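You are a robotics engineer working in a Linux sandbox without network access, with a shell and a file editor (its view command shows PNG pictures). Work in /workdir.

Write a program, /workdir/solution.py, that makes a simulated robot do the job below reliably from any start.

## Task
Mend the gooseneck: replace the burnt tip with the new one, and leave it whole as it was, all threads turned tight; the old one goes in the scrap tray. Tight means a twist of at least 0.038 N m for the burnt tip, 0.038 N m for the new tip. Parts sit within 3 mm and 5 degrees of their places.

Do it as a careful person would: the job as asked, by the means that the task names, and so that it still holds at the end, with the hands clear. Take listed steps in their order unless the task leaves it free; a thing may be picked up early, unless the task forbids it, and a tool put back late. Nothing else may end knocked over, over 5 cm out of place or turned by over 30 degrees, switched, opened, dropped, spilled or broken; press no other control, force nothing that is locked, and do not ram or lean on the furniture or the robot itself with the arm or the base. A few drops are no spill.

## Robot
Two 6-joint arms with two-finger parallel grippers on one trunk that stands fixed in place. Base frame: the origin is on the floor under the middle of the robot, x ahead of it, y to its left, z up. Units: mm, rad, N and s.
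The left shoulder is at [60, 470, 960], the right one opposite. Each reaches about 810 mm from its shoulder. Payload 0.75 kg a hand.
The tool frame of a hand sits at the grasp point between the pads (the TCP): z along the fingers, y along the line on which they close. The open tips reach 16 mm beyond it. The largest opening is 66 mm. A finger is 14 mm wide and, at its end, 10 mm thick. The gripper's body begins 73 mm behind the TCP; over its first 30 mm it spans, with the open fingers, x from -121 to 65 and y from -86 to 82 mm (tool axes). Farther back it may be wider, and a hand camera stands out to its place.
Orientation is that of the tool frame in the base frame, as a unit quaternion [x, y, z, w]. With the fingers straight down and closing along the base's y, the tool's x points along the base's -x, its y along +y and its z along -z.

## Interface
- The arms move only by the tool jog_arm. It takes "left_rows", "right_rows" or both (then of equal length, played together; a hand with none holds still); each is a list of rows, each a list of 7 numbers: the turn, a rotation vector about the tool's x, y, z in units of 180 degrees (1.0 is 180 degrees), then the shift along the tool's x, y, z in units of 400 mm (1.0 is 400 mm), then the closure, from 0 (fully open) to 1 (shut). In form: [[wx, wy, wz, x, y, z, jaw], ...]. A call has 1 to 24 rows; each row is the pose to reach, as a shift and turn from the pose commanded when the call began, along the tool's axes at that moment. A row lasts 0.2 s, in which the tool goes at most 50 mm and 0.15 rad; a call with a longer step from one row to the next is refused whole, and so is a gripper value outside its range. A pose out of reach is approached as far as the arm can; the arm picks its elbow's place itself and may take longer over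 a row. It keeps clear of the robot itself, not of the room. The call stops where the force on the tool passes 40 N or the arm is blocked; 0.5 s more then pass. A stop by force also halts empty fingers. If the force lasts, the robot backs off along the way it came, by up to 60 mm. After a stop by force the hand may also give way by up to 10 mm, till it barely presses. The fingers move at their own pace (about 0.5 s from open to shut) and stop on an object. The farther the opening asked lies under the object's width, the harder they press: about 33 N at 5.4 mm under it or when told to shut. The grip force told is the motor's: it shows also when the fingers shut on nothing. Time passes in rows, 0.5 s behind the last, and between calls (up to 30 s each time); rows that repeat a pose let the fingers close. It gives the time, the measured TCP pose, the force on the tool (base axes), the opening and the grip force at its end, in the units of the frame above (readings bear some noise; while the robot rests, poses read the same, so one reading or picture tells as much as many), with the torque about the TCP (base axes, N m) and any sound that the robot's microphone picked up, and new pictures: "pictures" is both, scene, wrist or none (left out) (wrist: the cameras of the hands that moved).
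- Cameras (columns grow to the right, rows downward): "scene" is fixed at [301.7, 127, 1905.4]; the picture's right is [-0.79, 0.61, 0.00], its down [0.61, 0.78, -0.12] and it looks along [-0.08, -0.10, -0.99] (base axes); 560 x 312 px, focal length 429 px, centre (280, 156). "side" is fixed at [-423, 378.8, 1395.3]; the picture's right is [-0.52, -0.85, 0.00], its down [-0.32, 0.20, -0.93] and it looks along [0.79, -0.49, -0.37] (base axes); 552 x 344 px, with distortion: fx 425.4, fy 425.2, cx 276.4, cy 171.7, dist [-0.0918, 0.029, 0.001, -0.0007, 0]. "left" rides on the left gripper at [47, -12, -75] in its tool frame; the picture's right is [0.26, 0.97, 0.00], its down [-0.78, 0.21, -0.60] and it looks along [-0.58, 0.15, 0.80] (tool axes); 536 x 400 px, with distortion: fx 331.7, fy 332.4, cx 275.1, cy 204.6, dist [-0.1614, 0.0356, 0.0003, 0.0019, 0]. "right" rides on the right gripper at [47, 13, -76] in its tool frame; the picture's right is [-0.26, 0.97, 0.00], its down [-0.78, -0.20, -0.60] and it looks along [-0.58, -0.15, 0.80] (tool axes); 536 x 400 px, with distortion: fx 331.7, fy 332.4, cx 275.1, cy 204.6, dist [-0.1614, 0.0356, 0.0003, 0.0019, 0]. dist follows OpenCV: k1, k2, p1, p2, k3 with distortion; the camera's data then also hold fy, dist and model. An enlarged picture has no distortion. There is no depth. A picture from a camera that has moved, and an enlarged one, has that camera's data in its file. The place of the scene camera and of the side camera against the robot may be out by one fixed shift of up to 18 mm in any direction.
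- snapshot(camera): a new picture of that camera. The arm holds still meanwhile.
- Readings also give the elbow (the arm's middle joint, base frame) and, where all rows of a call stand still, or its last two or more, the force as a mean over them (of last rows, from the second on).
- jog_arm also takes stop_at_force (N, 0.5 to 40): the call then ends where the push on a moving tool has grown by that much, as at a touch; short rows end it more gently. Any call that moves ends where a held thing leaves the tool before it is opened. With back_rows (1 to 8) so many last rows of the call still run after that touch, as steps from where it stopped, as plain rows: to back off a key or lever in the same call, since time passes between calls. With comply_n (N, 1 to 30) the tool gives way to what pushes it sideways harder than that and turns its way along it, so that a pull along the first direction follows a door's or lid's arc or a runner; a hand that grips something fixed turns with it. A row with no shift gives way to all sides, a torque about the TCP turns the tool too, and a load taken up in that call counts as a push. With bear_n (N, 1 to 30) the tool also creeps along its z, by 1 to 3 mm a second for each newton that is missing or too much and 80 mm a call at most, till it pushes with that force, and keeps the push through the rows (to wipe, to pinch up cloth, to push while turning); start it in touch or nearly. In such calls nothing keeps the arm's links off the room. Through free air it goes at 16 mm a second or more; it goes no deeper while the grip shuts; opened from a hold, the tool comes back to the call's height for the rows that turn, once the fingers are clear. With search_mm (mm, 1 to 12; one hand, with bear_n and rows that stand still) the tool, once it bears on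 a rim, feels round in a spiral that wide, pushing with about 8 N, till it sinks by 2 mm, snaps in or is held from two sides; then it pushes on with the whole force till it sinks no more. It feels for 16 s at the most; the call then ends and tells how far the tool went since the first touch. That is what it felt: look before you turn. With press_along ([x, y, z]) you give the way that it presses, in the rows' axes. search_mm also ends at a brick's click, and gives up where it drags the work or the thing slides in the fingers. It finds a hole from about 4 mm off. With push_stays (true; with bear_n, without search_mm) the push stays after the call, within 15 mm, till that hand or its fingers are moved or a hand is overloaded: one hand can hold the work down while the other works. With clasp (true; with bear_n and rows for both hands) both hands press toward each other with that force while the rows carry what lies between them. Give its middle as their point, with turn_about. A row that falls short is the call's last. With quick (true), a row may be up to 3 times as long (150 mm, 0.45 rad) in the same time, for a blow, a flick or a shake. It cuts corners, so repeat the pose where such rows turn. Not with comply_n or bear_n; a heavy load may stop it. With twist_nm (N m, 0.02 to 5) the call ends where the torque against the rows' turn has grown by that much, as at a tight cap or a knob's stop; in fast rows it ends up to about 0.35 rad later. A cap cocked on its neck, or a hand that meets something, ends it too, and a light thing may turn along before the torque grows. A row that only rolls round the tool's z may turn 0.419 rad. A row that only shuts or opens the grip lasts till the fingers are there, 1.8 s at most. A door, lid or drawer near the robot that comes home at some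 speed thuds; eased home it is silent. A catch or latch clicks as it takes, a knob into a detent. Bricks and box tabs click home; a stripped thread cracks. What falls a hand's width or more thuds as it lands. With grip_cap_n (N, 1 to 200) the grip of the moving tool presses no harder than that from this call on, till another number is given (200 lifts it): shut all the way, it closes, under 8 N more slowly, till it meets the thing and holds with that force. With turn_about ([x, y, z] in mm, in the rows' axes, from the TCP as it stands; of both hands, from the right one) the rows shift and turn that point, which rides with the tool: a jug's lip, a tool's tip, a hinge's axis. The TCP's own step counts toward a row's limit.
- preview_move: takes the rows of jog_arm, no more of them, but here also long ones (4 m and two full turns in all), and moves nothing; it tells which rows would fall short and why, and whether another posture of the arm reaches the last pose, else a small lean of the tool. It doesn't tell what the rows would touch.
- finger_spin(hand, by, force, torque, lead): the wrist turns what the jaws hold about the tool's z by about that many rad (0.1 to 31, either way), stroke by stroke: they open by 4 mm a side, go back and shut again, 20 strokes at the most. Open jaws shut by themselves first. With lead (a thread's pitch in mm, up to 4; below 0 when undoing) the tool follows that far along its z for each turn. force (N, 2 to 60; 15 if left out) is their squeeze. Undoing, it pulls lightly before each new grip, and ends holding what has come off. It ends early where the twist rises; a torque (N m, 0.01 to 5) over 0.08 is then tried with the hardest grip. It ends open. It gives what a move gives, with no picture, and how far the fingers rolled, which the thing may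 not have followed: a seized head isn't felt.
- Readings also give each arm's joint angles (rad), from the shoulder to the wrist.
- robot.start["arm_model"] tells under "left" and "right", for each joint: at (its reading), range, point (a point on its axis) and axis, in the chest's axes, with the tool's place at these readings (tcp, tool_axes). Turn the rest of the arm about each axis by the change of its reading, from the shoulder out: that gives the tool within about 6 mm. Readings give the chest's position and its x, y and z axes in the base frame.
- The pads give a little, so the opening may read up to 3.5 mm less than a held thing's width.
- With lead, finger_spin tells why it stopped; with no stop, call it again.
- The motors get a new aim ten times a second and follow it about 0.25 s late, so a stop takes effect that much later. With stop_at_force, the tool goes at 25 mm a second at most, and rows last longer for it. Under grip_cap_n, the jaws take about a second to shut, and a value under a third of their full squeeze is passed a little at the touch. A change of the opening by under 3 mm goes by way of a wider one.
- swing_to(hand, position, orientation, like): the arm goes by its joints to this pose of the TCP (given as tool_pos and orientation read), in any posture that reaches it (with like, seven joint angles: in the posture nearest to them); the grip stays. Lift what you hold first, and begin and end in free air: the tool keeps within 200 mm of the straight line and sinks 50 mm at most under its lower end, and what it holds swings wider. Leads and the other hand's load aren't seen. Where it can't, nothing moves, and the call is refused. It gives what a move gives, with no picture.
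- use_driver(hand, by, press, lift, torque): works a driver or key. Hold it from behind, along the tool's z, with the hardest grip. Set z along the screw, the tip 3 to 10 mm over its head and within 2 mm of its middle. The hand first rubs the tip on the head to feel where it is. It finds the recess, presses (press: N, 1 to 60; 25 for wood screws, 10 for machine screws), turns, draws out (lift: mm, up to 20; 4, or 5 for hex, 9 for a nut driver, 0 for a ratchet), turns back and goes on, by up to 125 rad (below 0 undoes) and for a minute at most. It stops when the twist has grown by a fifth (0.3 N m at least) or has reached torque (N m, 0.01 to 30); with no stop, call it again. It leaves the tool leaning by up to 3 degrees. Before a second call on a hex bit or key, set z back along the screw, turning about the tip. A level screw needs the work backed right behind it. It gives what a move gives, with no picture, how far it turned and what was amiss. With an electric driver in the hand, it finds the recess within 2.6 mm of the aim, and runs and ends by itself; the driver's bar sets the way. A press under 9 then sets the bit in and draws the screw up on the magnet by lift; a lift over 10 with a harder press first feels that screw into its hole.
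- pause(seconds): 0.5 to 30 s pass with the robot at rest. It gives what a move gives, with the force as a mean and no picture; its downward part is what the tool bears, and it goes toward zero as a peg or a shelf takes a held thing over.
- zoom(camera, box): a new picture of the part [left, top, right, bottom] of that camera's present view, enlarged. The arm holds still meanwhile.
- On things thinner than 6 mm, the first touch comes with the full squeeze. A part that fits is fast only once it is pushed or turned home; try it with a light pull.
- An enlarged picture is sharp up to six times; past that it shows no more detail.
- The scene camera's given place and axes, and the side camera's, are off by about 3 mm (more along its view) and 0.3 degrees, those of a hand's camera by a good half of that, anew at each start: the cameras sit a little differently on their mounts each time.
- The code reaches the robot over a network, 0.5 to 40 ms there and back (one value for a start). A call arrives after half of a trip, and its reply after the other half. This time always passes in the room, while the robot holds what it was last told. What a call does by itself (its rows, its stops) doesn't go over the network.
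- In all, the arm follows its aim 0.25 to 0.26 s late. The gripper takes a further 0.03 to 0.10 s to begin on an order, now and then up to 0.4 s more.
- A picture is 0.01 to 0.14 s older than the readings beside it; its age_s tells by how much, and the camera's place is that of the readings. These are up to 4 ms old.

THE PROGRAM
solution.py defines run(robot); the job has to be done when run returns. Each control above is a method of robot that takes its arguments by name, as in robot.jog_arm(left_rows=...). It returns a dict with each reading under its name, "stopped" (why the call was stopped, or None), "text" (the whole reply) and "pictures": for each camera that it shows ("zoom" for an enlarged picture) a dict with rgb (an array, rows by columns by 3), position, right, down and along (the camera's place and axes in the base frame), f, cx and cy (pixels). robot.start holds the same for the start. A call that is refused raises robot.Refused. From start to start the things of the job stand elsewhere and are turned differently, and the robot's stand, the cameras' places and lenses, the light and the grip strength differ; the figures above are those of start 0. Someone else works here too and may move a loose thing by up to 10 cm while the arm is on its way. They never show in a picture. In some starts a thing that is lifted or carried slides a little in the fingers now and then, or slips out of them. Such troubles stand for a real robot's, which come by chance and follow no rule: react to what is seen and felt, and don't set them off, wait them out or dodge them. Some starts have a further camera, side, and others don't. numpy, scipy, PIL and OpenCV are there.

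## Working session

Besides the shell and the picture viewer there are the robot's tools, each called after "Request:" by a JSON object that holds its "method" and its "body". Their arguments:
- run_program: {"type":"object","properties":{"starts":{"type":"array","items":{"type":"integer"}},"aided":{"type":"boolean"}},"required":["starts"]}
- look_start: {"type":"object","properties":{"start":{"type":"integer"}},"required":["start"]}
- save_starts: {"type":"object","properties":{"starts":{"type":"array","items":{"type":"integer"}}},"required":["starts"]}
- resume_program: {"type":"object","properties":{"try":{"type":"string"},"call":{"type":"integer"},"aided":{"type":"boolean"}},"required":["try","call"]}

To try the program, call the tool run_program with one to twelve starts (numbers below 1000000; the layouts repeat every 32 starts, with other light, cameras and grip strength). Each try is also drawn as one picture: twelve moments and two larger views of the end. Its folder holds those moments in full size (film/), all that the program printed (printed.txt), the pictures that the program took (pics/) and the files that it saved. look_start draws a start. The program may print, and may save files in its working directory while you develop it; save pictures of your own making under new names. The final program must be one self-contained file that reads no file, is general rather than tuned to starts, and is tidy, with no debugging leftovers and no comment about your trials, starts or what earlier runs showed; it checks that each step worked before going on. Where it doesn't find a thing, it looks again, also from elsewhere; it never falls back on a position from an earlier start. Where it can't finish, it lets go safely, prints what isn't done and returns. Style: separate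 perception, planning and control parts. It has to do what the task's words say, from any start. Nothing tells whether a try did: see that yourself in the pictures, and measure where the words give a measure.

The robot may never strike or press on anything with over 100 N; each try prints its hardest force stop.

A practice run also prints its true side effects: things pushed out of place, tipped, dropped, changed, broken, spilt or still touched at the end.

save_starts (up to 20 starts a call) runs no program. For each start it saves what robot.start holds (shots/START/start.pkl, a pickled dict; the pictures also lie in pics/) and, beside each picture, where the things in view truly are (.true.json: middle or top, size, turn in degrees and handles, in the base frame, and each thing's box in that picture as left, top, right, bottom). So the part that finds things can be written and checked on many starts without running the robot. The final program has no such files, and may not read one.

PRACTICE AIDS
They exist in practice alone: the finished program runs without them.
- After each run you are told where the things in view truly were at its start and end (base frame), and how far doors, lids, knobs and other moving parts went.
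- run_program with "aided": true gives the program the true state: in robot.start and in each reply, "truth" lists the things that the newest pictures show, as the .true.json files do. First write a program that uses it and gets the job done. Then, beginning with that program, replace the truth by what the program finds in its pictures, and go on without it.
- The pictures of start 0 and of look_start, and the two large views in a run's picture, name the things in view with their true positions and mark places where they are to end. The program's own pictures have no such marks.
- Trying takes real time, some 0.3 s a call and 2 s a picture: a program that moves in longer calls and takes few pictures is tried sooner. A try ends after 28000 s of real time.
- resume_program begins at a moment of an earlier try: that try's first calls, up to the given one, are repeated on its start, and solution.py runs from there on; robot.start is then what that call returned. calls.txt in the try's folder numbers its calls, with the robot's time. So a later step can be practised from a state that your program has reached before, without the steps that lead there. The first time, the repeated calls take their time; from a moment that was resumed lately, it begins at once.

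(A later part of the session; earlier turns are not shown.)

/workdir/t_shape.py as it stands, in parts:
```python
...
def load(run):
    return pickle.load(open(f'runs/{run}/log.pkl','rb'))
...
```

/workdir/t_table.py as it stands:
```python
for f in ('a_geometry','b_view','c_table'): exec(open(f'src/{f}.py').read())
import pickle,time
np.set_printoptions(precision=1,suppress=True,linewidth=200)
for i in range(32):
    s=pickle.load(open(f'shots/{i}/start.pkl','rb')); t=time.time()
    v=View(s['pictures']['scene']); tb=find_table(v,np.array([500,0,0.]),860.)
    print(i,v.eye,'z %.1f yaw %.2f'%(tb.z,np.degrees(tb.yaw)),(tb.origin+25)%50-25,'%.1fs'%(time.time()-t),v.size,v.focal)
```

```bash
cd /workdir; cat src/a_geometry.py src/b_view.py src/c_table.py
```

```text
"""Mends the gooseneck of a welding torch: nozzle off, burnt tip to the scrap tray, new tip in, nozzle on.

The arms read their own pose only to some millimetres and degrees, so the hand cameras are located
against the hole pattern of the welding table, and all parts are measured in that frame.
Units: mm, rad, N.
"""
from dataclasses import dataclass, field

import cv2
import numpy as np
from scipy import ndimage
from scipy.optimize import least_squares
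from scipy.spatial import ConvexHull
from scipy.spatial.transform import Rotation

UP = np.array([0.0, 0.0, 1.0])


class Trouble(Exception):
    """A step cannot be done."""


class Dropped(Exception):
    """The held part has left the fingers."""


# ======================================================================================================
# Geometry and known shapes
# ======================================================================================================

def unit(v):
    v = np.asarray(v, float)
    return v / np.maximum(np.linalg.norm(v, axis=-1, keepdims=True), 1e-12)


def turn(vector):
    return Rotation.from_rotvec(vector).as_matrix()


def turn_of(matrix):
    return Rotation.from_matrix(matrix).as_rotvec()


def about(axis, angle):
    """Rotation matrices about the coordinate axis 0, 1 or 2."""
    return turn(np.asarray(angle, float)[..., None] * np.eye(3)[axis])


def pose(rotation=np.eye(3), position=(0.0, 0.0, 0.0)):
    result = np.eye(4)
    result[:3, :3], result[:3, 3] = rotation, position
    return result


def inverse(T):
    return pose(T[:3, :3].T, -T[:3, :3].T @ T[:3, 3])


def moved(T, shift):
    return pose(T[:3, :3], T[:3, 3] + shift)


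def apply(T, points):
    return np.asarray(points, float) @ T[:3, :3].T + T[:3, 3]


def level(angle):
    return np.array([np.cos(angle), np.sin(angle), 0.0])


def axis_frame(foot, axis):
    """A frame at the foot of a round part, z along it; y is level."""
    axis = unit(axis)
    side = np.cross(UP, axis)
    side = unit(side) if np.linalg.norm(side) > 1e-6 else np.array([0.0, 1.0, 0.0])
    return pose(np.c_[np.cross(side, axis), side, axis], foot)


def lean_of(frame):
    """Angle between a frame's z and the vertical."""
    return np.arccos(np.clip(frame[2, 2], -1, 1))


def mesh(*axes):
    return np.stack(np.meshgrid(*axes), -1)


def finger_sections(opening, side):
    """Corners of one finger's cross-sections from its end to the gripper's body, in the tool frame."""
    back = np.arange(0.0, 90.0, 5.0)[:, None, None]
    x = np.array([-1.3, 8.5, 8.5, -1.3])[:, None] + back * np.array([-0.41, 0.184, 0.184, -0.41])[:, None]
    y = np.array([0.0, 0.0, 1.4, 1.4])[:, None] + back * np.array([0.0, 0.0, 0.484, 0.484])[:, None]
    return np.concatenate([x, side * (opening / 2 + y), 16.0 - back + 0 * x], -1)
# ======================================================================================================
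# Perception: pictures
# ======================================================================================================

class View:
    """A picture with its lens and its pose; for a hand camera also where its fingers hide the room."""

    def __init__(self, picture, T=None):
        self.rgb = np.ascontiguousarray(picture["rgb"]).astype(np.float32)
        self.size = np.array(self.rgb.shape[1::-1])
        self.focal = np.array([picture["f"], picture.get("fy", picture["f"])])
        self.centre = np.array([picture["cx"], picture["cy"]]) - 0.5
        self.dist = np.array(picture.get("dist", np.zeros(5)), float)
        axes = Rotation.from_matrix(np.c_[picture["right"], picture["down"], picture["along"]]).as_matrix()
        self.T = pose(axes, picture["position"]) if T is None else T
        self.clear = np.ones(self.rgb.shape[:2], np.float32)

    @property
    def eye(self):
        return self.T[:3, 3]

    def project(self, points, T=None):
        T = self.T if T is None else T
        local = (np.asarray(points, float) - T[:3, 3]) @ T[:3, :3]
        depth = np.maximum(local[..., 2], 1e-3)
        x, y = local[..., 0] / depth, local[..., 1] / depth
        r = np.minimum(x * x + y * y, 2.0)
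        k1, k2, p1, p2, _ = self.dist
        k = 1 + k1 * r + k2 * r * r
        bent = [x * k + 2 * p1 * x * y + p2 * (r + 2 * x * x), y * k + p1 * (r + 2 * y * y) + 2 * p2 * x * y]
        return np.stack(bent, -1) * self.focal + self.centre

    def rays(self, pixels):
        matrix = np.array([[self.focal[0], 0, self.centre[0]], [0, self.focal[1], self.centre[1]], [0, 0, 1]])
        flat = cv2.undistortPointsIter(np.asarray(pixels, float).reshape(-1, 1, 2), matrix, self.dist,
                                       None, None, (3, 30, 1e-9)).reshape(-1, 2)
        return np.c_[flat, np.ones(len(flat))] @ self.T[:3, :3].T

    def on_plane(self, pixels, z):
        rays = self.rays(pixels)
        return self.eye + rays * ((z - self.eye[2]) / rays[:, 2])[:, None]

    def hide(self, points, margin=3):
        """Marks the outline of a convex body as hiding the room."""
        pixels = self.project(points[(points - self.eye) @ self.T[:3, 2] > 8])
        outline = cv2.convexHull(np.clip(pixels, -5000, 5000).astype(np.int32))
        cv2.fillConvexPoly(self.clear, outline, 0)
        cv2.polylines(self.clear, [outline], True, 0, 2 * margin)

    def shows(self, points):
        return sample(self.clear, self.project(points)) > 0.99

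    def plan(self, image, area, z):
        """An image of this view laid flat on the plane at height z, and where that plane is seen."""
        pixels = self.project(area.points(z))
        return sample(image, pixels), sample(self.clear, pixels) > 0.99


def sample(image, pixels):
    """Bilinear values of an image at any array of pixels; zero outside it."""
    flat = np.clip(pixels.reshape(-1, 2), -9, 30000).astype(np.float32)
    padded = np.zeros((-(-max(len(flat), 1) // 1024) * 1024, 2), np.float32)
    padded[:len(flat)] = flat
    values = cv2.remap(image, padded.reshape(-1, 1024, 2), None, cv2.INTER_LINEAR)
    return values.reshape(len(padded), *image.shape[2:])[:len(flat)].reshape(*pixels.shape[:-1], *image.shape[2:])


@dataclass
class Area:
    """A level rectangle, cut into square cells."""
    low: np.ndarray
    high: np.ndarray
    step: float

    @classmethod
    def around(cls, point, half, step):
        return cls(np.asarray(point)[:2] - half, np.asarray(point)[:2] + half, step)

    def points(self, z):
        flat = mesh(*(np.arange(a, b, self.step) for a, b in zip(self.low, self.high)))
        return np.dstack([flat, np.full(flat.shape[:2], z)])

    def cells(self, points):
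        return (np.asarray(points)[..., :2] - self.low) / self.step

    def place(self, row, column):
        return self.low + self.step * np.stack([column, row], -1)


def peaks(score, spacing, least):
    """Rows and columns of the local maxima of an image, the best first."""
    rows, columns = np.nonzero((score == ndimage.maximum_filter(score, int(spacing))) & (score > least))
    order = np.argsort(-score[rows, columns])
    return rows[order], columns[order]
# ======================================================================================================
# Perception: the table's hole pattern as the frame of reference
# ======================================================================================================

HOLE_PITCH = 50.0
HOLE_RIM = 8.6


@dataclass
class Table:
    z: float
    origin: np.ndarray
    yaw: float

    def in_pitches(self, points):
        return (np.asarray(points)[..., :2] - self.origin) @ about(2, self.yaw)[:2, :2] / HOLE_PITCH

    def at(self, pitches):
        flat = self.origin + HOLE_PITCH * np.asarray(pitches) @ about(2, self.yaw)[:2, :2].T
        return np.concatenate([flat, np.full(flat.shape[:-1] + (1,), self.z)], -1)

    def nearest_hole(self, points):
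        return self.at(np.round(self.in_pitches(points)))


def log_grey(view):
    return np.log(cv2.cvtColor(view.rgb, cv2.COLOR_RGB2GRAY) + 12)


def find_table(view, ahead, rough_z):
    """Height, turn and origin of the hole pattern, from its two strongest waves in the overhead picture."""
    grey = log_grey(view)
    busy = np.minimum(abs(cv2.GaussianBlur(grey, (0, 0), 0.7) - cv2.medianBlur(grey, 5)), 0.25)
    area = Area.around(ahead, 640, 2.5)
    flat, seen = view.plan(busy, area, rough_z)
    flat = (flat - flat[seen].mean()) * seen
    xs, ys = (np.arange(low, high, area.step) - middle for low, high, middle in zip(area.low, area.high, ahead))

    def waves(yaws, pitches):
        k = 2j * np.pi * np.stack([np.cos(yaws), np.sin(yaws)]) / pitches
        return np.array([((np.exp(np.outer(ky, ys)) @ flat) * np.exp(np.outer(kx, xs))).sum(1)
                         for kx, ky in (k, (-k[1], k[0]))])

    yaw, pitch = 0.0, 52.0
    for yaw_span, pitch_span, count in ((np.pi / 4, 12, 60), (0.04, 0.6, 15), (0.006, 0.1, 9)):
        options = mesh(yaw + np.linspace(-yaw_span, yaw_span, count),
                       pitch + np.linspace(-pitch_span, pitch_span, count)).reshape(-1, 2)
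        sums = waves(*options.T)
        best = abs(sums).prod(0).argmax()
        yaw, pitch = options[best]
    hole = ahead[:2] + about(2, yaw)[:2, :2] @ np.angle(sums[:, best]) * pitch / (2 * np.pi)
    scale = HOLE_PITCH / pitch
    return Table(view.eye[2] + (rough_z - view.eye[2]) * scale, view.eye[:2] + (hole - view.eye[:2]) * scale, yaw)


def find_holes(view, table):
    """Pixels of ring-shaped things as large as a hole, and how clearly each shows."""
    height = view.eye[2] - table.z
    area = Area.around(view.eye, 1.6 * height, 1.0)
    flat, seen = view.plan(log_grey(view), area, table.z)
    gy, gx = np.gradient(cv2.GaussianBlur(flat, (0, 0), 0.6))
    strength = gx * gx + gy * gy + 0.06 ** 2
    x, y = np.moveaxis(mesh(np.arange(-12.0, 13), np.arange(-12.0, 13)), -1, 0)
    radius = np.hypot(x, y) + 1e-6
    ring = np.exp(-0.5 * ((radius - HOLE_RIM) / 0.7) ** 2)
    ring /= ring.sum() * radius ** 2
    score = (cv2.filter2D((gx * gx - gy * gy) / strength, -1, ring * (x * x - y * y))
             + cv2.filter2D(2 * gx * gy / strength, -1, ring * 2 * x * y))
    score *= cv2.erode(seen.astype(np.uint8), np.ones((16, 16), np.uint8))
    rows, columns = peaks(score, 20, 0.22)
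    return view.project(area.points(table.z)[rows, columns]), score[rows, columns]


def refit_camera(view, misfit, scale):
    """Moves the view's pose so that misfit(pose) gets small, and returns what is left of it."""
    first = view.T

    def changed(x):
        return pose(turn(x[:3] / 300) @ first[:3, :3], first[:3, 3] + x[3:])

    result = least_squares(lambda x: np.r_[misfit(changed(x)), 0.02 * x], np.zeros(6), loss="cauchy", f_scale=scale)
    view.T = changed(result.x)
    return result.fun[:-6]


def align_roughly(view, table):
    """Corrects a camera pose that is up to 8 degrees and half a pitch off. Tells whether it could."""
    pixels, weights = find_holes(view, table)
    if len(pixels) < 6:
        return False
    angles = np.radians(np.arange(-8, 8.1, 1.0))
    tilts = turn(np.c_[mesh(angles, angles).reshape(-1, 2), np.zeros(len(angles) ** 2)])
    rays = np.einsum("kij,nj->kni", tilts, view.rays(pixels))
    ground = (rays[..., 0] + 1j * rays[..., 1]) / -rays[..., 2]
    options = []
    for yaw in np.radians(np.arange(-7.5, 7.6, 1.5)):
        for height in view.eye[2] - table.z + np.arange(-30, 31, 5.0):
            phase = ground * np.exp(1j * (yaw - table.yaw)) * height * 2 * np.pi / HOLE_PITCH
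            sums = np.array([np.exp(1j * phase.real) @ weights, np.exp(1j * phase.imag) @ weights])
            k = abs(sums).sum(0).argmax()
            options.append((abs(sums[:, k]).sum(), k, yaw, height, -np.angle(sums[:, k]) / (2 * np.pi)))
    _, k, yaw, height, fraction = max(options, key=lambda option: option[0])
    below = table.at(fraction + np.round(table.in_pitches(view.eye) - fraction))
    view.T = pose(about(2, yaw) @ tilts[k] @ view.T[:3, :3], below + height * UP)
    for gate in (7, 3):
        found = view.on_plane(pixels, table.z)
        holes = table.nearest_hole(found)
        near = np.linalg.norm(holes - found, axis=1) < gate
        if near.sum() < 6:
            return False
        refit_camera(view, lambda T: ((view.project(holes[near], T) - pixels[near]) * weights[near, None]).ravel(), 0.5)
    return True


def align_finely(view, table):
    """Fits the camera pose to the bright far rims of the holes. Tells whether enough of them agree."""
    grey = cv2.resize(cv2.cvtColor(view.rgb, cv2.COLOR_RGB2GRAY), None, fx=3, fy=3, interpolation=cv2.INTER_CUBIC)
    grey = cv2.GaussianBlur(grey, (0, 0), 1.0)
    holes = table.at(np.round(table.in_pitches(view.eye)) + mesh(np.arange(-14, 15), np.arange(-14, 15)).reshape(-1, 2))
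    away = holes - view.eye
    angle = np.arctan2(away[:, 1], away[:, 0])[:, None] + np.radians(np.arange(-75, 76, 15))
    outward = np.stack([np.cos(angle), np.sin(angle), 0 * angle], -1).reshape(-1, 3)
    rims = np.repeat(holes, angle.shape[1], 0) + HOLE_RIM * outward - 0.5 * UP
    usable = view.shows(rims) & (unit(rims - view.eye)[:, 2] < -0.42)
    rims, tangents = rims[usable], np.cross(UP, outward[usable])
    for span in (4, 2.5, 1.5, 1, 1):
        pixels, normals = across(view, rims, tangents)
        steps = np.arange(-span - 2, span + 2.01, 0.25)
        profile = sample(grey, (pixels[:, None] + steps[:, None] * normals[:, None]) * 3 + 1)
        ridge = (profile[:, 8:-8] - np.maximum(profile[:, :-16], profile[:, 16:])) / (profile[:, 8:-8] + 20)
        offset, strength = best_peak(profile[:, 7:-7], steps[7:-7], ridge)
        good = strength > 0.15
        if good.sum() < 40:
            return False
        weight = np.minimum(strength[good], 0.5) * 2
        left = refit_camera(view, lambda T: weight * (((view.project(rims[good], T) - pixels[good])
                                                      * normals[good]).sum(1) - offset[good]), 0.2 * span)
    view.quality = (good.sum(), len(good), np.median(abs(left / weight)))
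    return np.median(abs(left / weight)) < 0.2


def across(view, points, tangents, T=None):
    """Pixels of points on curves, and the curves' normals in the picture."""
    pixels = view.project(points, T)
    along = view.project(points + 0.05 * tangents, T) - pixels
    return pixels, unit(along[..., ::-1] * [1, -1])


def best_peak(profile, steps, merit):
    """For each row of profiles: the place of the inner local maximum with the most merit, and that merit."""
    is_peak = (profile[:, 1:-1] >= profile[:, :-2]) & (profile[:, 1:-1] > profile[:, 2:])
    merit = np.where(is_peak, merit, 0)
    rows, best = np.arange(len(profile)), merit.argmax(1)
    before, top, after = (profile[rows, best + k] for k in range(3))
    shift = 0.5 * (before - after) / np.minimum(before - 2 * top + after, -1e-6)
    return steps[best + 1] + np.clip(shift, -1, 1) * (steps[1] - steps[0]), merit[rows, best]
```

```bash
cd /workdir; cat src/d_edges.py src/k_kin.py src/m_hand.py; cat solution.py; cat t_shape.py
```

```text
# ======================================================================================================
# Perception: fitting outlines to edges
# ======================================================================================================

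class Edges:
    """Colour gradients of a view."""

    def __init__(self, view, blur=0.8):
        tones = cv2.GaussianBlur(np.sqrt(view.rgb + 4) * 16, (0, 0), blur)
        self.dx, self.dy = cv2.Sobel(tones, cv2.CV_32F, 1, 0) / 8, cv2.Sobel(tones, cv2.CV_32F, 0, 1) / 8

    def profile(self, pixels, normals, steps):
        """Strength of edges that lie across the normals, at the given steps along them."""
        at = pixels[:, None] + steps[:, None] * normals[:, None]
        dx, dy = sample(self.dx, at), sample(self.dy, at)
        nx, ny = normals[:, None, :1], normals[:, None, 1:]
        crossing = np.sqrt(((dx * nx + dy * ny) ** 2).mean(-1))
        return np.maximum(crossing - np.sqrt(((dx * ny - dy * nx) ** 2).mean(-1)), 0)

    def nearest(self, pixels, normals, span):
        """Offset of the likeliest edge within span pixels of each point, and its weight."""
        steps = np.linspace(-span, span, max(13, int(4 * span) + 1))
        profile = self.profile(pixels, normals, steps)
        inner = profile[:, 1:-1]
        return best_peak(profile, steps, inner / (inner + 2) * np.exp(-0.5 * (steps[1:-1] / span) ** 2))


def finger_edges(opening):
    """Points and tangents of those edges of the two fingers that the hand camera sees."""
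    outer, inner, flank = np.array([[0.182, 0.484, -1], [0.184, 0.113, -1], [-0.409, 0.113, -1]])
    a, b, c, d = np.array([[8.47, -0.09, 15.8], [-1.27, -0.27, 15.33], [8.55, 1.36, 15.82], [2.09, 1.77, -1.74]])
    lines = [(c, c + 28 * outer), (a, a + 34 * inner), (a, b), (b, b + 40 * flank),
             (d, d + 20 * inner), (d, d + 24 * flank)]
    runs = [np.linspace(p, q, int(np.linalg.norm(q - p)) + 2)[1:-1] for p, q in lines]
    points = np.concatenate(runs) + [0, opening / 2, 0]
    tangents = np.concatenate([unit(np.gradient(run, axis=0)) for run in runs])
    return np.r_[points, points * [1, -1, 1]], np.r_[tangents, tangents * [1, -1, 1]]


def find_mount(view, rough, opening):
    """The hand camera's pose in the tool frame, from how it sees the open fingers."""
    points, tangents = finger_edges(opening)
    edges = Edges(view)
    pixels, normals = across(view, points, tangents, rough)
    slopes = np.array([((view.project(points, moved(rough, step)) - pixels) * normals).sum(1) for step in np.eye(3)])
    profile = edges.profile(pixels, normals, np.arange(-40, 40.1, 0.5))[::2]
    shifts = mesh(np.arange(-6, 6.1, 0.25), np.arange(-6, 6.1, 0.25), np.arange(-7, 7.1, 0.5)).reshape(-1, 3)
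    shifts = shifts @ rough[:3, :3].T
    index = np.clip(np.rint((shifts @ slopes[:, ::2] + 40) * 2).astype(np.int16), 0, profile.shape[1] - 1)
    mount = moved(rough, shifts[(profile / (profile + 3))[np.arange(len(profile)), index].mean(1).argmax()])
    for span in (3, 2, 2):
        pixels, normals = across(view, points, tangents, mount)
        offset, weight = edges.nearest(pixels, normals, span)
        fit = least_squares(lambda x: weight * (((view.project(points, moved(mount, x)) - pixels) * normals).sum(1)
                                                - offset), np.zeros(3), loss="cauchy", f_scale=0.4)
        mount = moved(mount, fit.x)
    return mount
class Kinematics:
    """Closed-form kinematics of one arm: waist, shoulder, elbow and a roll-pitch-roll wrist."""

    JOINTS = [0, 1, 3, 4, 5, 6]

    def __init__(self, start, side):
        model = start["arm_model"][side]
        mirror = np.sign(model["axis"][0][2])
        self.signs = np.array([mirror, 1, 1, mirror, 1, mirror])
        points, at = np.array(model["point"]), self.angles(model["at"])
        upper, fore = points[3] - points[1], points[5] - points[3]
        self.shoulder = np.array(start["chest position"]) + points[1] @ np.array(start["chest axes"])
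        self.upper, self.fore = np.linalg.norm(upper), np.linalg.norm(fore)
        self.hand = np.linalg.norm(np.array(model["tcp"]) - points[5])
        self.straight = np.arctan2(upper @ level(at[0]), upper[2]) - at[1]
        self.limits = np.sort(np.array(model["range"])[self.JOINTS] * self.signs[:, None])

    def angles(self, reading):
        """The six angles of a joint reading, counted the same way round on both arms."""
        return np.array(reading)[self.JOINTS] * self.signs

    def links(self, q):
        """Elbow, wrist and tool pose at the joint angles q."""
        waist = about(2, q[0])
        fore = waist @ about(1, q[1] + q[2])
        elbow = self.shoulder + self.upper * (waist @ about(1, q[1] + self.straight))[:, 2]
        wrist = elbow + self.fore * fore[:, 2]
        tool = fore @ Rotation.from_euler("ZYZ", q[3:]).as_matrix()
        return elbow, wrist, pose(tool, wrist + self.hand * tool[:, 2])

    def forward(self, q):
        return self.links(q)[2]

    def jacobian(self, q):
        here = self.forward(q)
        steps = [self.forward(q + step) for step in 1e-5 * np.eye(6)]
        return np.array([np.r_[T[:3, 3] - here[:3, 3], turn_of(T[:3, :3] @ here[:3, :3].T)] for T in steps]).T / 1e-5

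    def inverse(self, T, roll_near=0.0):
        """Joint angles with the elbow up; the arm is straight where the pose is too far."""
        x, y, z = T[:3, 3] - self.hand * T[:3, 2] - self.shoulder
        out = np.hypot(x, y)
        cosine = (out ** 2 + z ** 2 - self.upper ** 2 - self.fore ** 2) / (2 * self.upper * self.fore)
        bend = np.arccos(np.clip(cosine, -1, 1))
        slope = np.arctan2(out, z) - np.arctan2(self.fore * np.sin(bend), self.upper + self.fore * np.cos(bend))
        waist = np.arctan2(y, x)
        R = (about(2, waist) @ about(1, slope + bend)).T @ T[:3, :3]
        roll = roll_near + (np.arctan2(R[2, 1], -R[2, 0]) - roll_near + np.pi) % (2 * np.pi) - np.pi
        return np.array([waist, slope - self.straight, bend + self.straight,
                         np.arctan2(R[1, 2], R[0, 2]), np.arccos(np.clip(R[2, 2], -1, 1)), roll])

    def comfortable(self, q):
        """Clear of the joints' ends, of the straight elbow and of the straight wrist."""
        inside = (q > self.limits[:, 0] + 0.08).all() and (q < self.limits[:, 1] - 0.08).all()
        return inside and q[2] - self.straight > 0.3 and q[4] > 0.3 and abs(q[3]) < 1.6
# ======================================================================================================
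# Control: one arm with its gripper and camera
# ======================================================================================================

FULL_OPENING = 66.0


class Hand:
    """Moves one arm through its joint friction and keeps track of where its tool truly is."""

    def __init__(self, robot, side, table):
        self.robot, self.side, self.table = robot, side, table
        self.kin = Kinematics(robot.start, side)
        self.errors = np.zeros(9)                      # true minus read: six joint angles, then the base's place
        self.doubt = np.diag(np.array([0.02, 0.02, 0.025, 0.015, 0.045, 0.015, 12, 12, 12]) ** 2)
        self.sag = np.array([0, 15, 10, 0, -1, 0]) * 1e-3
        self.slack = np.array([2.7, 10, 8, 1.5, 3, 3]) * 1e-3
        self.closure = 0.0
        self.located = False
        self.sounds = []
        self.read(robot.start)
        self.looked_at = self.reading_q
        self.aim = self.reading_q - self.sag
        view = View(robot.start["pictures"][side])
        self.mount = find_mount(view, inverse(self.kin.forward(self.reading_q)) @ view.T, self.opening)

    def read(self, reply):
        self.reading_q = self.kin.angles(reply[self.side + "_joint angles"])
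        self.opening = reply[self.side + "_gripper_width"]
        self.force = np.array(reply[self.side + "_wrist_force"])
        self.torque = np.array(reply[self.side + "_wrist_torque"])
        self.stopped = reply.get("stopped")
        if reply.get("heard"):
            self.sounds.append(str(reply["heard"]))
        return reply

    @property
    def q(self):
        return self.reading_q + self.errors[:6]

    @property
    def tool(self):
        return self.pose_at(self.q)

    def pose_at(self, q):
        return moved(self.kin.forward(q), self.errors[6:])

    def joints_for(self, T, roll_near=0.0):
        return self.kin.inverse(moved(T, -self.errors[6:]), roll_near)

    def picture(self, picture):
        view = View(picture, self.tool @ self.mount)
        for side in (-1, 1):
            view.hide(apply(self.tool, finger_sections(self.opening, side).reshape(-1, 3)))
        return view

    def look(self):
        """Takes a picture and, where it shows enough of the table, corrects the tool's pose by it."""
        view = self.picture(self.robot.snapshot(camera=self.side)["pictures"][self.side])
        expected = view.T
        view.aligned = self.located and align_finely(view, self.table)
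        if not view.aligned:
            view.T = expected
            view.aligned = align_roughly(view, self.table) and align_finely(view, self.table)
        if view.aligned:
            self.learn(view.T @ inverse(self.mount))
        else:
            view.T = expected
        return view

    def learn(self, seen):
        """Kalman update of the reading errors by a measured tool pose."""
        travel = np.linalg.norm((self.reading_q - self.looked_at)[:3]) + 0.3 * np.linalg.norm((self.reading_q - self.looked_at)[3:5])
        self.doubt += np.diag(np.r_[np.full(6, 0.0006 + 0.006 * travel), np.full(3, 0.05 + travel)] ** 2)
        prior = self.errors
        for _ in range(3):
            H = np.c_[self.kin.jacobian(self.q), np.eye(6, 3)]
            miss = np.r_[seen[:3, 3] - self.tool[:3, 3], turn_of(seen[:3, :3] @ self.tool[:3, :3].T)]
            gain = self.doubt @ H.T @ np.linalg.inv(H @ self.doubt @ H.T + np.diag([0.05] * 3 + [2e-4] * 3) ** 2)
            self.errors = prior + gain @ (miss + H @ (self.errors - prior))
        self.doubt = (np.eye(9) - gain @ H) @ self.doubt
        self.looked_at, self.located = self.reading_q, True

    def send(self, aims, **options):
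        """Plays motor aims as rows; steps too long for a row are split."""
        steps, last = [], self.aim
        for aim in aims:
            step = inverse(self.kin.forward(last)) @ self.kin.forward(aim)
            limit = 0.14 if (aim - last)[:5].any() else 0.4
            count = int(max(np.linalg.norm(step[:3, 3]) / 44, np.linalg.norm(turn_of(step[:3, :3])) / limit,
                            abs(aim - last).max() / 0.4)) + 1
            steps += list(np.linspace(last, aim, count + 1)[1:])
            last = aim
        for first in range(0, len(steps), 24):
            start = inverse(self.kin.forward(self.aim))
            shifts = [start @ self.kin.forward(aim) for aim in steps[first:first + 24]]
            rows = [[*map(float, turn_of(T[:3, :3]) / np.pi), *map(float, T[:3, 3] / 400), self.closure] for T in shifts]
            self.read(self.robot.jog_arm(**{self.side + "_rows": rows}, **options))
            self.aim = steps[first:first + 24][-1]
            if self.stopped:
                self.aim = self.reading_q - self.sag
                return

    def follow(self, path, rest=True, **options):
        """Leads the joints along a path, aiming ahead of each by its friction."""
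        anchor, heading, aims = self.q, np.zeros(6), []
        for q in path:
            moving = abs(q - anchor) > 0.0008
            heading, anchor = np.where(moving, np.sign(q - anchor), heading), np.where(moving, q, anchor)
            aims.append(q - self.errors[:6] - self.sag + heading * self.slack)
        if rest:
            aims += [aims[-1], aims[-1], aims[-1] - heading * self.slack]
        self.send(aims, **options)
        return heading

    def line(self, goal, pace=25.0):
        start, q, path = self.tool, self.q, []
        spin, shift = turn_of(goal[:3, :3] @ start[:3, :3].T), goal[:3, 3] - start[:3, 3]
        count = int(max(np.linalg.norm(shift) / pace, np.linalg.norm(spin) / 0.1)) + 1
        for share in np.linspace(0, 1, count + 1)[1:]:
            q = self.joints_for(pose(turn(spin * share) @ start[:3, :3], start[:3, 3] + shift * share), q[5])
            path.append(q)
        return path

    def grip(self, opening, **options):
        self.closure = float(np.clip(1 - opening / FULL_OPENING, 0, 1))
        self.send([self.aim], **options)
import sys; sys.path.insert(0,'/workdir')
from sol import *
from dev import *
REC=[]
def run(robot):
    robot=Logged(robot)
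    try: go(robot)
    finally: robot.save(); pickle.dump(REC,open('rec.pkl','wb'))
def fol(h,path):
    q0=h.q; hd=h.follow(path); e=h.q-path[-1]
    REC.append(dict(side=h.side,q0=q0,goal=path[-1],q=h.q,read=h.reading_q,aim=h.aim,heading=hd,sag=h.sag.copy(),slack=h.slack.copy()))
def jmove(h,q):
    n=int(abs(q-h.q).max()/0.1)+1; fol(h,list(np.linspace(h.q,q,n+1)[1:]))
def anchor(h,q):
    T=h.kin.forward(q)
    h.read(h.robot.swing_to(hand=h.side,position=[float(x) for x in T[:3,3]],orientation=[float(x) for x in Rotation.from_matrix(T[:3,:3]).as_quat()])); h.aim=q
def zoom(h,v,p,half):
    c=v.project(p); r=half*v.focal[0]/np.linalg.norm(p-v.eye); r=np.array([r*1.34,r]); c=np.clip(c,r,v.size-r)
    h.robot.zoom(camera=h.side,box=[int(x) for x in (*(c-r),*(c+r))])
def viewq(h,p,az):
    best=None
    for d in (230,280,330):
      for el in (0.9,1.1,0.7):
        for da in (0,.3,-.3,.6,-.6,1,-1,1.5,-1.5):
            R=about(2,az+da)@about(1,np.pi+(el-0.93)); eye=p-d*(R@h.mount[:3,2]); T=pose(R,eye-R@h.mount[:3,3]); q=h.joints_for(T)
            if h.kin.comfortable(q) and T[2,3]>h.table.z+195: return q
def go(robot):
    tb=find_table(View(robot.start['pictures']['scene']),np.array([500,0,0.]),860.)
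    H={s:Hand(robot,s,tb) for s in ('left','right')}
    for s,h in H.items(): anchor(h,np.array([0,-0.33,1.59,0,1.9,0]))
    r=robot.snapshot(camera='scene')
    from truth import truth
    th={t['name']:t for t in r['truth']}
    n=np.array(th['push-on nozzle']['centre']); v=View(r['pictures']['scene'])
    c=v.project(n*[1,1,0]+[30,50,850]); w=v.size/2.4; c=np.clip(c,[w[0]/2,w[1]],v.size-[w[0]/2,w[1]])
    for k in (-1,0): r=robot.zoom(camera='scene',box=[int(x) for x in (c[0]-w[0]/2,c[1]+k*w[1],c[0]+w[0]/2,c[1]+(k+1)*w[1])]); th.update({t['name']:t for t in r['truth']})
    h=H['right' if n[1]<=0 else 'left']
    az=np.arctan2(*(n-h.kin.shoulder)[1::-1])
    for da in (-.8,.8):
        q=viewq(h,n,az+da); jmove(h,q); v=h.look(); print('look',v.aligned,end=' '); zoom(h,v,n,55)
        th.update({t['name']:t for t in robot.log[-2][2]['truth']})
    if 'new tip' in th:
        t=np.array(th['new tip']['centre']); az=np.arctan2(*(t-h.kin.shoulder)[1::-1])
        for da in (.8,-.8):
            q=viewq(h,t,az+da)
            if q is not None: jmove(h,q); v=h.look(); print('look',v.aligned,end=' '); zoom(h,v,t,35)
    rng=np.random.default_rng(1); p=h.kin.shoulder+level(az)*470; p[2]=tb.z+200; T=pose(about(2,az)@about(1,np.pi),p); jmove(h,h.joints_for(T))
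    for k in range(8): fol(h,h.line(moved(T,rng.normal(size=3)*(2 if k%2 else 7))))
from sol import *
import pickle,mont,json
np.set_printoptions(precision=2,suppress=True,linewidth=200)
def load(run):
    return pickle.load(open(f'runs/{run}/log.pkl','rb'))
# orthographic-like cuts through the gooseneck's mid plane from wrist views
def wrist_views(run,side):
    log=load(run); start=log[0][2]
    class R: pass
    r=R(); r.start=start; tb=Table(850.,np.zeros(2),0.); h=Hand(r,side,tb); out=[]
    for name,kw,rep in log[1:]:
        if side+'_joint angles' in rep: h.read(rep)
        if name=='snapshot' and kw['camera']==side:
            r.snapshot=lambda camera,rep=rep:rep
            out.append(h.look())
    return out
if __name__=='__main__':
    ims=[]
    for run,side,A in (('017_start32','right',[350,0]),('017_start40','left',[400,50]),('017_start38','right',[350,-150])):
        V=wrist_views(run,side)
        for v in V:
            if abs(v.eye[0]-A[0])>95:
                P=mesh(np.arange(-40,130,.4),np.arange(170,-5,-.4)); P=np.dstack([np.full(P.shape[:2],A[0]),P[...,0]+A[1],P[...,1]+850])
                im=sample(v.rgb,v.project(P))[...,::-1].astype(np.uint8).copy()
                for y in range(-40,130,20): cv2.line(im,(int((y+40)/.4),0),(int((y+40)/.4),999),(0,255,0) if y==0 else (0,110,0))
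                for z in range(0,170,20): cv2.line(im,(0,int((170-z)/.4)),(999,int((170-z)/.4)),(0,110,0))
                ims.append(im)
    ims=ims[:3]
    v=wrist_views('017_start40','left')[-1]
    for z in (858,865,900):
        ar=Area(np.array([400-100,50-140.]),np.array([400+70,50+130.]),.5); im=v.plan(v.rgb,ar,z)[0][...,::-1].astype(np.uint8).copy()
        for x in range(-100,70,20): cv2.line(im,((x+100)*2,0),((x+100)*2,999),(0,255,0) if x==0 else (0,110,0))
        for y in range(-140,130,20): cv2.line(im,(0,(y+140)*2),(999,(y+140)*2),(0,255,0) if y==0 else (0,110,0))
        ims.append(im)
    mont.mont(ims,'v/a.png',3)
```

```bash
cd /workdir; python3 t_table.py 2>&1 | tail -8; cat > t_rec.py <<'E'
from sol import *
import pickle,glob
np.set_printoptions(precision=1,suppress=True,linewidth=200)
for f in sorted(glob.glob('runs/018_*/rec.pkl'))[:3]:
    R=pickle.load(open(f,'rb')); print(f,R[0]['side'])
    for r in R:
        print(np.round(r['goal'][:3]*10)/10,'hd',r['heading'].astype(int),'mv',(r['goal']-r['q0'])*1e3,'err',(r['q']-r['goal'])*1e3)
E
python3 t_rec.py; cat mont.py
```

```text
24 [  97.6  200.1 1874. ] z 846.2 yaw -0.19 [-9.9 -2.4] 0.5s [560 312] [428.6 428.6]
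25 [ 481.2   31.5 1783.5] z 854.5 yaw 0.02 [-1.3 -0. ] 0.5s [560 312] [388.4 388.4]
26 [ 375.6 -152.5 1789.2] z 851.1 yaw -0.11 [-6.2  8.9] 0.5s [560 312] [428.6 428.6]
27 [ 598.7  190.4 1867.7] z 849.1 yaw 0.11 [-1.  7.] 0.5s [560 312] [428.6 428.6]
28 [ 354.6  -98.6 1808.7] z 843.5 yaw -0.11 [ 3.9 -8.6] 0.5s [560 312] [427.5 427.5]
29 [ 455.3  121.9 2150.4] z 837.3 yaw -0.26 [-12.8 -12.5] 0.5s [560 312] [428.6 428.6]
30 [ 141.2  -98.1 1870. ] z 829.7 yaw -0.02 [ 4.  -2.2] 0.6s [560 312] [428.6 428.6]
31 [ 463.6  128.3 2113.7] z 851.6 yaw -0.61 [ 3.8 12.8] 0.6s [560 312] [428.6 428.6]
runs/018_start33/rec.pkl right
[ 1.  -0.   1.5] hd [ 1  1 -1 -1 -1  1] mv [ 977.1  309.   -84.6  -25.8 -275.2 1028.3] err [ 0.9  0.  -2.4  2.8  1.2 -0.3]
[ 0.5 -0.1  1.6] hd [-1 -1  1  1 -1 -1] mv [ -426.9  -119.7   150.1   111.    -37.1 -2071.2] err [-1.1 -2.3 -4.1 -2.  -1.9  2.2]
[0.5 0.  1.6] hd [-1  1 -1 -1 -1 -1] mv [-44.7 144.  -64.   -2.5 -70.6 -65.6] err [ 0.7 -1.   3.   2.5 -2.4  2.6]
[1.1 0.2 1.3] hd [ 1  1 -1 -1  1  1] mv [ 552.3  218.7 -290.2  -54.1   73.4 2151. ] err [ 1.7 -7.7  8.2  3.1 -3.4  1. ]
[0.8 0.4 1. ] hd [-1  1 -1  1  1 -1] mv [ -323.3   160.8  -243.4    27.6    97.1 -1120.1] err [ -1.7   5.2 -10.6   0.4  10.9  -0.9]
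[0.8 0.4 1. ] hd [ 1  1 -1  0  1  1] mv [  7.1  21.3 -39.2  -0.4  12.4   6.3] err [-0.1 -2.3 -3.8  0.4  8.6 -1.3]
[0.8 0.4 1. ] hd [ 1 -1  1  0 -1  1] mv [  1.4 -26.6  54.3  -0.4 -30.3   2.5] err [ 1.6 10.6 -5.3 -1.6  0.3 -0.5]
[0.8 0.4 1. ] hd [ 1 -1 -1  1  1  1] mv [ 3.6 -6.5 -6.7  1.6  7.7  5.7] err [ 3.4  4.5 -6.3 -1.6  3.3  3.3]
[0.7 0.4 1. ] hd [-1 -1  1  1 -1 -1] mv [-16.   -3.6   9.8   1.6  -7.7 -15.9] err [ 1.   3.6  1.2 -1.6 -3.3  1.9]
[0.8 0.4 1.1] hd [ 1 -1  1  1 -1  1] mv [  5.5 -27.2  50.6   1.6 -25.    4.7] err [ 1.5  7.2  3.4 -1.6 -6.  -1.7]
[0.7 0.4 1. ] hd [-1  1 -1  1  1 -1] mv [ -8.9  17.5 -51.2   1.6  29.2  -5.7] err [ 1.9  1.5 -4.8 -3.6  5.8  0.7]
[0.8 0.4 1.1] hd [ 1 -1  1  1 -1  1] mv [  5.  -27.4  43.1   3.6 -18.2   6.1] err [ 2.   8.4 -3.1 -3.6  0.2  0.9]
[0.8 0.4 1. ] hd [-1  1 -1  1  1 -1] mv [ -2.4  20.9 -49.4   3.6  22.9  -1.3] err [-1.6 -3.9  4.4 -1.6  2.1 -0.7]
runs/018_start36/rec.pkl right
[1.1 0.2 1.2] hd [ 1  1 -1 -1 -1  1] mv [1104.3  564.  -421.9  -22.5 -191.7  996.6] err [ 1.7 -4.   6.9  1.5 -4.3 -5.6]
[0.8 0.1 1.4] hd [-1 -1  1  1 -1 -1] mv [ -298.3  -178.9   185.9    77.4   -22.4 -1835.2] err [ 0.3  2.9 -2.9 -1.4  0.4  3.2]
[0.8 0.6 0.7] hd [-1  1 -1  1  1 -1] mv [ -64.1  496.7 -656.1    5.7  161.4  -46.6] err [-1.9 -6.7  0.1 -1.7  4.6 -4.4]
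[1.1 0.5 0.8] hd [ 1 -1  1 -1 -1  1] mv [ 311.9  -20.6   45.2  -33.9  -33.9 1303.6] err [ 3.1 10.6  2.8  0.9 -7.1  0.4]
[0.9 0.4 1.1] hd [-1 -1  1  1 -1 -1] mv [-138.6 -191.4  361.7    9.9 -152.4 -331.9] err [ 1.6  9.4 -1.7 -1.9 -0.6  5.9]
[0.9 0.4 1.1] hd [ 1  1 -1  1  1 -1] mv [  1.4  16.7 -46.5   1.9  22.7  -2.9] err [ 1.6 -4.7  4.5  2.1  3.3  0.9]
[1.  0.4 1.1] hd [ 1 -1  1 -1 -1  1] mv [  2.3 -21.3  40.5  -2.1 -22.3   3. ] err [ 1.7 11.3 -3.5 -2.9  1.3 -1. ]
[1.  0.4 1.1] hd [ 1 -1 -1  1  1  1] mv [  3.2  -5.8 -10.5   2.9   7.2   5.9] err [ 1.8  5.8 -1.5 -1.9  1.8 -0.9]
[0.9 0.4 1.1] hd [-1 -1  1  1 -1 -1] mv [-14.5  -9.4  11.9   1.9  -8.7 -11.9] err [-1.5  7.4 -3.9 -1.9 -0.3 -0.1]
[1.  0.3 1.2] hd [ 1 -1  1  1 -1  1] mv [ 10.1 -26.2  47.6   1.9 -24.6   8.8] err [ 1.9  9.2 -1.6 -1.9 -1.4 -3.8]
[0.9 0.4 1.1] hd [-1  1 -1  1  1 -1] mv [-11.6  10.5 -37.9   1.9  21.2  -5.9] err [ 1.6 -1.5  0.9  0.1  4.8 -1.1]
[1.  0.3 1.2] hd [ 1 -1  1  0 -1  1] mv [  7.9 -20.1  30.   -0.1 -14.1  10.5] err [ 1.1  4.1  1.  -1.9 -2.9 -1.5]
[0.9 0.4 1.1] hd [-1  1 -1  1  1 -1] mv [ -4.3  22.7 -48.5   1.9  23.7  -1.6] err [ 2.3  3.3 -6.5 -1.9  5.3 -0.4]
runs/018_start39/rec.pkl right
[ 1.  -0.   1.5] hd [ 1  1 -1 -1 -1  1] mv [ 987.2  309.3  -83.4  -22.9 -269.4 1036. ] err [ 2.8 -2.3 -5.6 -0.1  9.4  3. ]
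[ 0.5 -0.1  1.7] hd [-1 -1  1  1 -1 -1] mv [ -432.3  -138.6   183.2    38.4   -81.  -2081.9] err [-0.7 -2.4 -2.2 -2.4  4.  -0.1]
[0.4 0.1 1.5] hd [-1  1 -1  1 -1 -1] mv [-126.6  206.6 -142.4    3.1  -58.5  -59.1] err [ 4.6 -0.6 -5.6 -1.1  4.5  4.1]
[1.  0.3 1.3] hd [ 1  1 -1 -1  1  1] mv [ 550.8  218.4 -289.7  -50.1   74.3 2150.8] err [-0.8 -3.4 -0.3  7.1  3.7 -3.8]
[0.7 0.4 1.1] hd [-1  1 -1  1  1 -1] mv [ -324.1   110.7  -161.9    19.5    59.7 -1119.4] err [ -2.9   9.3 -21.1   1.5  10.3  -2.6]
[0.7 0.4 1. ] hd [ 1  1 -1 -1  1  1] mv [  9.5  14.9 -24.6  -1.5  11.2   9.2] err [-0.5 -0.9 -7.4 -0.5  4.8 -0.2]
[0.7 0.4 1.1] hd [ 0 -1  1  0 -1  0] mv [  0.4 -26.9  55.7   0.5 -25.3   0.2] err [-2.4  8.9 -0.7  1.5  2.3 -2.2]
[0.7 0.4 1.1] hd [ 1 -1 -1 -1  1  1] mv [ 7.8 -6.1 -9.2 -1.5  4.8  7.5] err [-3.8  6.1 -1.8 -2.5  2.2 -4.5]
[0.7 0.4 1.1] hd [-1 -1  1  1 -1 -1] mv [-8.8 -2.7  1.4  2.5 -5.2 -8.1] err [-5.2  2.7  5.6 -0.5 -3.8 -3.9]
[0.7 0.4 1.1] hd [ 1 -1  1  0 -1  1] mv [ 10.7 -26.3  45.8   0.5 -24.    9.5] err [-2.7 11.3 -0.8 -0.5 -4.  -0.5]
[0.7 0.4 1.1] hd [-1  1 -1  0  1 -1] mv [ -3.6  13.6 -47.    0.5  26.9  -5.8] err [-3.4  0.4 -7.   1.5  7.1 -1.2]
[0.7 0.4 1.1] hd [ 1 -1  1 -1 -1  1] mv [  9.  -26.7  45.5  -1.5 -19.3   6.8] err [-0.   3.7  8.5 -0.5 -5.7  2.2]
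[0.7 0.4 1.1] hd [ 1  1 -1  0  1 -1] mv [  1.   24.4 -58.6   0.5  27.6  -1.2] err [-1.  -0.4 -5.4 -0.5  5.4 -4.8]
import sys,cv2,numpy as np
def mont(files,out,cols=2,scale=1.0,labels=None):
    ims=[cv2.imread(f) if isinstance(f,str) else f for f in files]
    ims=[cv2.resize(i,None,fx=scale,fy=scale,interpolation=cv2.INTER_CUBIC if scale>1 else cv2.INTER_AREA) for i in ims]
    h=max(i.shape[0] for i in ims); w=max(i.shape[1] for i in ims)
    rows=(len(ims)+cols-1)//cols
    M=np.zeros((rows*h,cols*w,3),np.uint8)
    for k,i in enumerate(ims):
        r,c=divmod(k,cols); M[r*h:r*h+i.shape[0],c*w:c*w+i.shape[1]]=i
        l=labels[k] if labels else (files[k][-28:] if isinstance(files[k],str) else str(k))
        cv2.putText(M,l,(c*w+3,r*h+14),0,0.45,(0,255,255),1)
    cv2.imwrite(out,M)
if __name__=='__main__':
    mont(sys.argv[4:],sys.argv[1],int(sys.argv[2]),float(sys.argv[3]))
```

```bash
cd /workdir; cat > t_rec.py <<'E'
from sol import *
import pickle,glob
np.set_printoptions(precision=1,suppress=True,linewidth=200)
D=[]
for k,f in enumerate(sorted(glob.glob('runs/018_*/rec.pkl'))):
    for r in pickle.load(open(f,'rb')): r['k']=k; D.append(r)
g=np.array([r['goal'] for r in D]); hd=np.array([r['heading'] for r in D]); mv=np.array([r['goal']-r['q0'] for r in D]); K=np.array([r['k'] for r in D])
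off=np.array([r['q']-r['goal']+r['sag']-r['heading']*r['slack'] for r in D])*1e3   # = sag - heading*slack
for j in range(6):
    ok=(abs(mv[:,j])>0.012)
    if j in(3,): ok=abs(mv[:,j])>0.005
    F={0:[],1:[np.sin(g[:,1]+0.2),np.sin(g[:,1]+g[:,2])],2:[np.sin(g[:,1]+g[:,2]),np.sin(g[:,1]+g[:,2]+g[:,4])],3:[np.sin(g[:,5])],4:[np.sin(g[:,1]+g[:,2]+g[:,4]),np.cos(g[:,5])],5:[]}[j]
    X=np.c_[np.ones(len(g)),-hd[:,j],*F]
    c=np.linalg.lstsq(X[ok],off[ok,j],rcond=None)[0]; res=off[:,j]-X@c
    print('j',j,'coef',c,'rms',res[ok].std().round(1),'n',ok.sum())
    print('   per-run mean',np.array([res[ok&(K==k)].mean() for k in range(8)]),'slack dev',np.array([-(res*hd[:,j])[ok&(K==k)].mean() for k in range(8)]))
    for lo,hi in((0.0,0.005),(0.005,.012),(.012,.03),(.03,.08),(.08,9)):
        m=(abs(mv[:,j])>lo)&(abs(mv[:,j])<=hi)
        if m.sum(): print('   ',lo,hi,m.sum(),'lag %.1f sd %.1f'%(-(res*hd[:,j])[m].mean()+c[1],(res*hd[:,j])[m].std()),end=';')
    print()
E
python3 t_rec.py
```

```text
j 0 coef [0.2 1.8] rms 1.6 n 49
   per-run mean [ 0.4  0.7  0.6 -1.2  1.1  0.7 -0.7 -0.5] slack dev [ 0.3 -0.2  0.7  0.3 -0.2  0.1 -0.2 -0.7]
    0.0 0.005 21 lag 2.5 sd 2.1;    0.005 0.012 34 lag 2.8 sd 2.2;    0.012 0.03 10 lag 2.1 sd 1.3;    0.03 0.08 4 lag 1.0 sd 1.4;    0.08 9 35 lag 1.7 sd 1.7;
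j 1 coef [ 31.1  14.   14.6 -20.4] rms 3.9 n 84
   per-run mean [ 0.3 -0.8  1.1  0.7  0.3 -2.8 -0.1  1.5] slack dev [-0.3  1.7 -1.4  1.7 -1.7 -0.1  0.9 -0.4]
    0.0 0.005 6 lag 10.8 sd 3.0;    0.005 0.012 14 lag 13.4 sd 3.1;    0.012 0.03 39 lag 14.9 sd 3.2;    0.03 0.08 8 lag 13.4 sd 2.9;    0.08 9 37 lag 13.1 sd 4.6;
j 2 coef [-166.7    7.1  176.1  -11. ] rms 6.2 n 92
   per-run mean [ 0.5  2.6 -2.7  1.   0.2  3.2 -1.2 -3.1] slack dev [ 1.7  2.  -3.9  1.3 -2.4  0.4  0.3  0.7]
    0.0 0.005 3 lag 5.8 sd 5.4;    0.005 0.012 9 lag 6.0 sd 2.4;    0.012 0.03 10 lag 6.0 sd 7.9;    0.03 0.08 45 lag 7.2 sd 5.2;    0.08 9 37 lag 7.4 sd 6.7;
j 3 coef [-0.4  2.   1.1] rms 2.0 n 36
   per-run mean [ 1.2 -0.   1.7 -0.  -1.8 -0.7 -0.8  0.9] slack dev [ 0.6  0.3  0.7 -0.4 -1.9  0.1  0.8 -0.5]
    0.0 0.005 68 lag 2.2 sd 1.3;    0.005 0.012 4 lag 2.6 sd 0.9;    0.012 0.03 13 lag 1.7 sd 1.3;    0.03 0.08 11 lag 2.2 sd 2.6;    0.08 9 8 lag 2.1 sd 2.2;
j 4 coef [ 1.6  1.1  9.3 -0.4] rms 4.3 n 84
   per-run mean [-0.8 -1.5  1.7  0.1 -0.1 -2.2  1.   1.6] slack dev [-1.3 -1.7 -0.2  2.5 -1.7  1.3  1.2  0.2]
    0.0 0.005 4 lag 2.4 sd 2.1;    0.005 0.012 16 lag 1.0 sd 3.4;    0.012 0.03 35 lag 1.0 sd 4.0;    0.03 0.08 23 lag 1.1 sd 4.1;    0.08 9 26 lag 1.2 sd 4.9;
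j 5 coef [-0.1  3.7] rms 2.4 n 48
   per-run mean [ 1.  -0.1  0.1 -0.3  1.3 -0.  -2.5  0.5] slack dev [ 0.2  1.3 -0.3 -0.4  0.  -0.7  0.7 -0.4]
    0.0 0.005 18 lag 2.5 sd 1.9;    0.005 0.012 38 lag 3.4 sd 2.1;    0.012 0.03 8 lag 3.3 sd 1.2;    0.03 0.08 6 lag 3.5 sd 2.7;    0.08 9 34 lag 3.8 sd 2.6;
```

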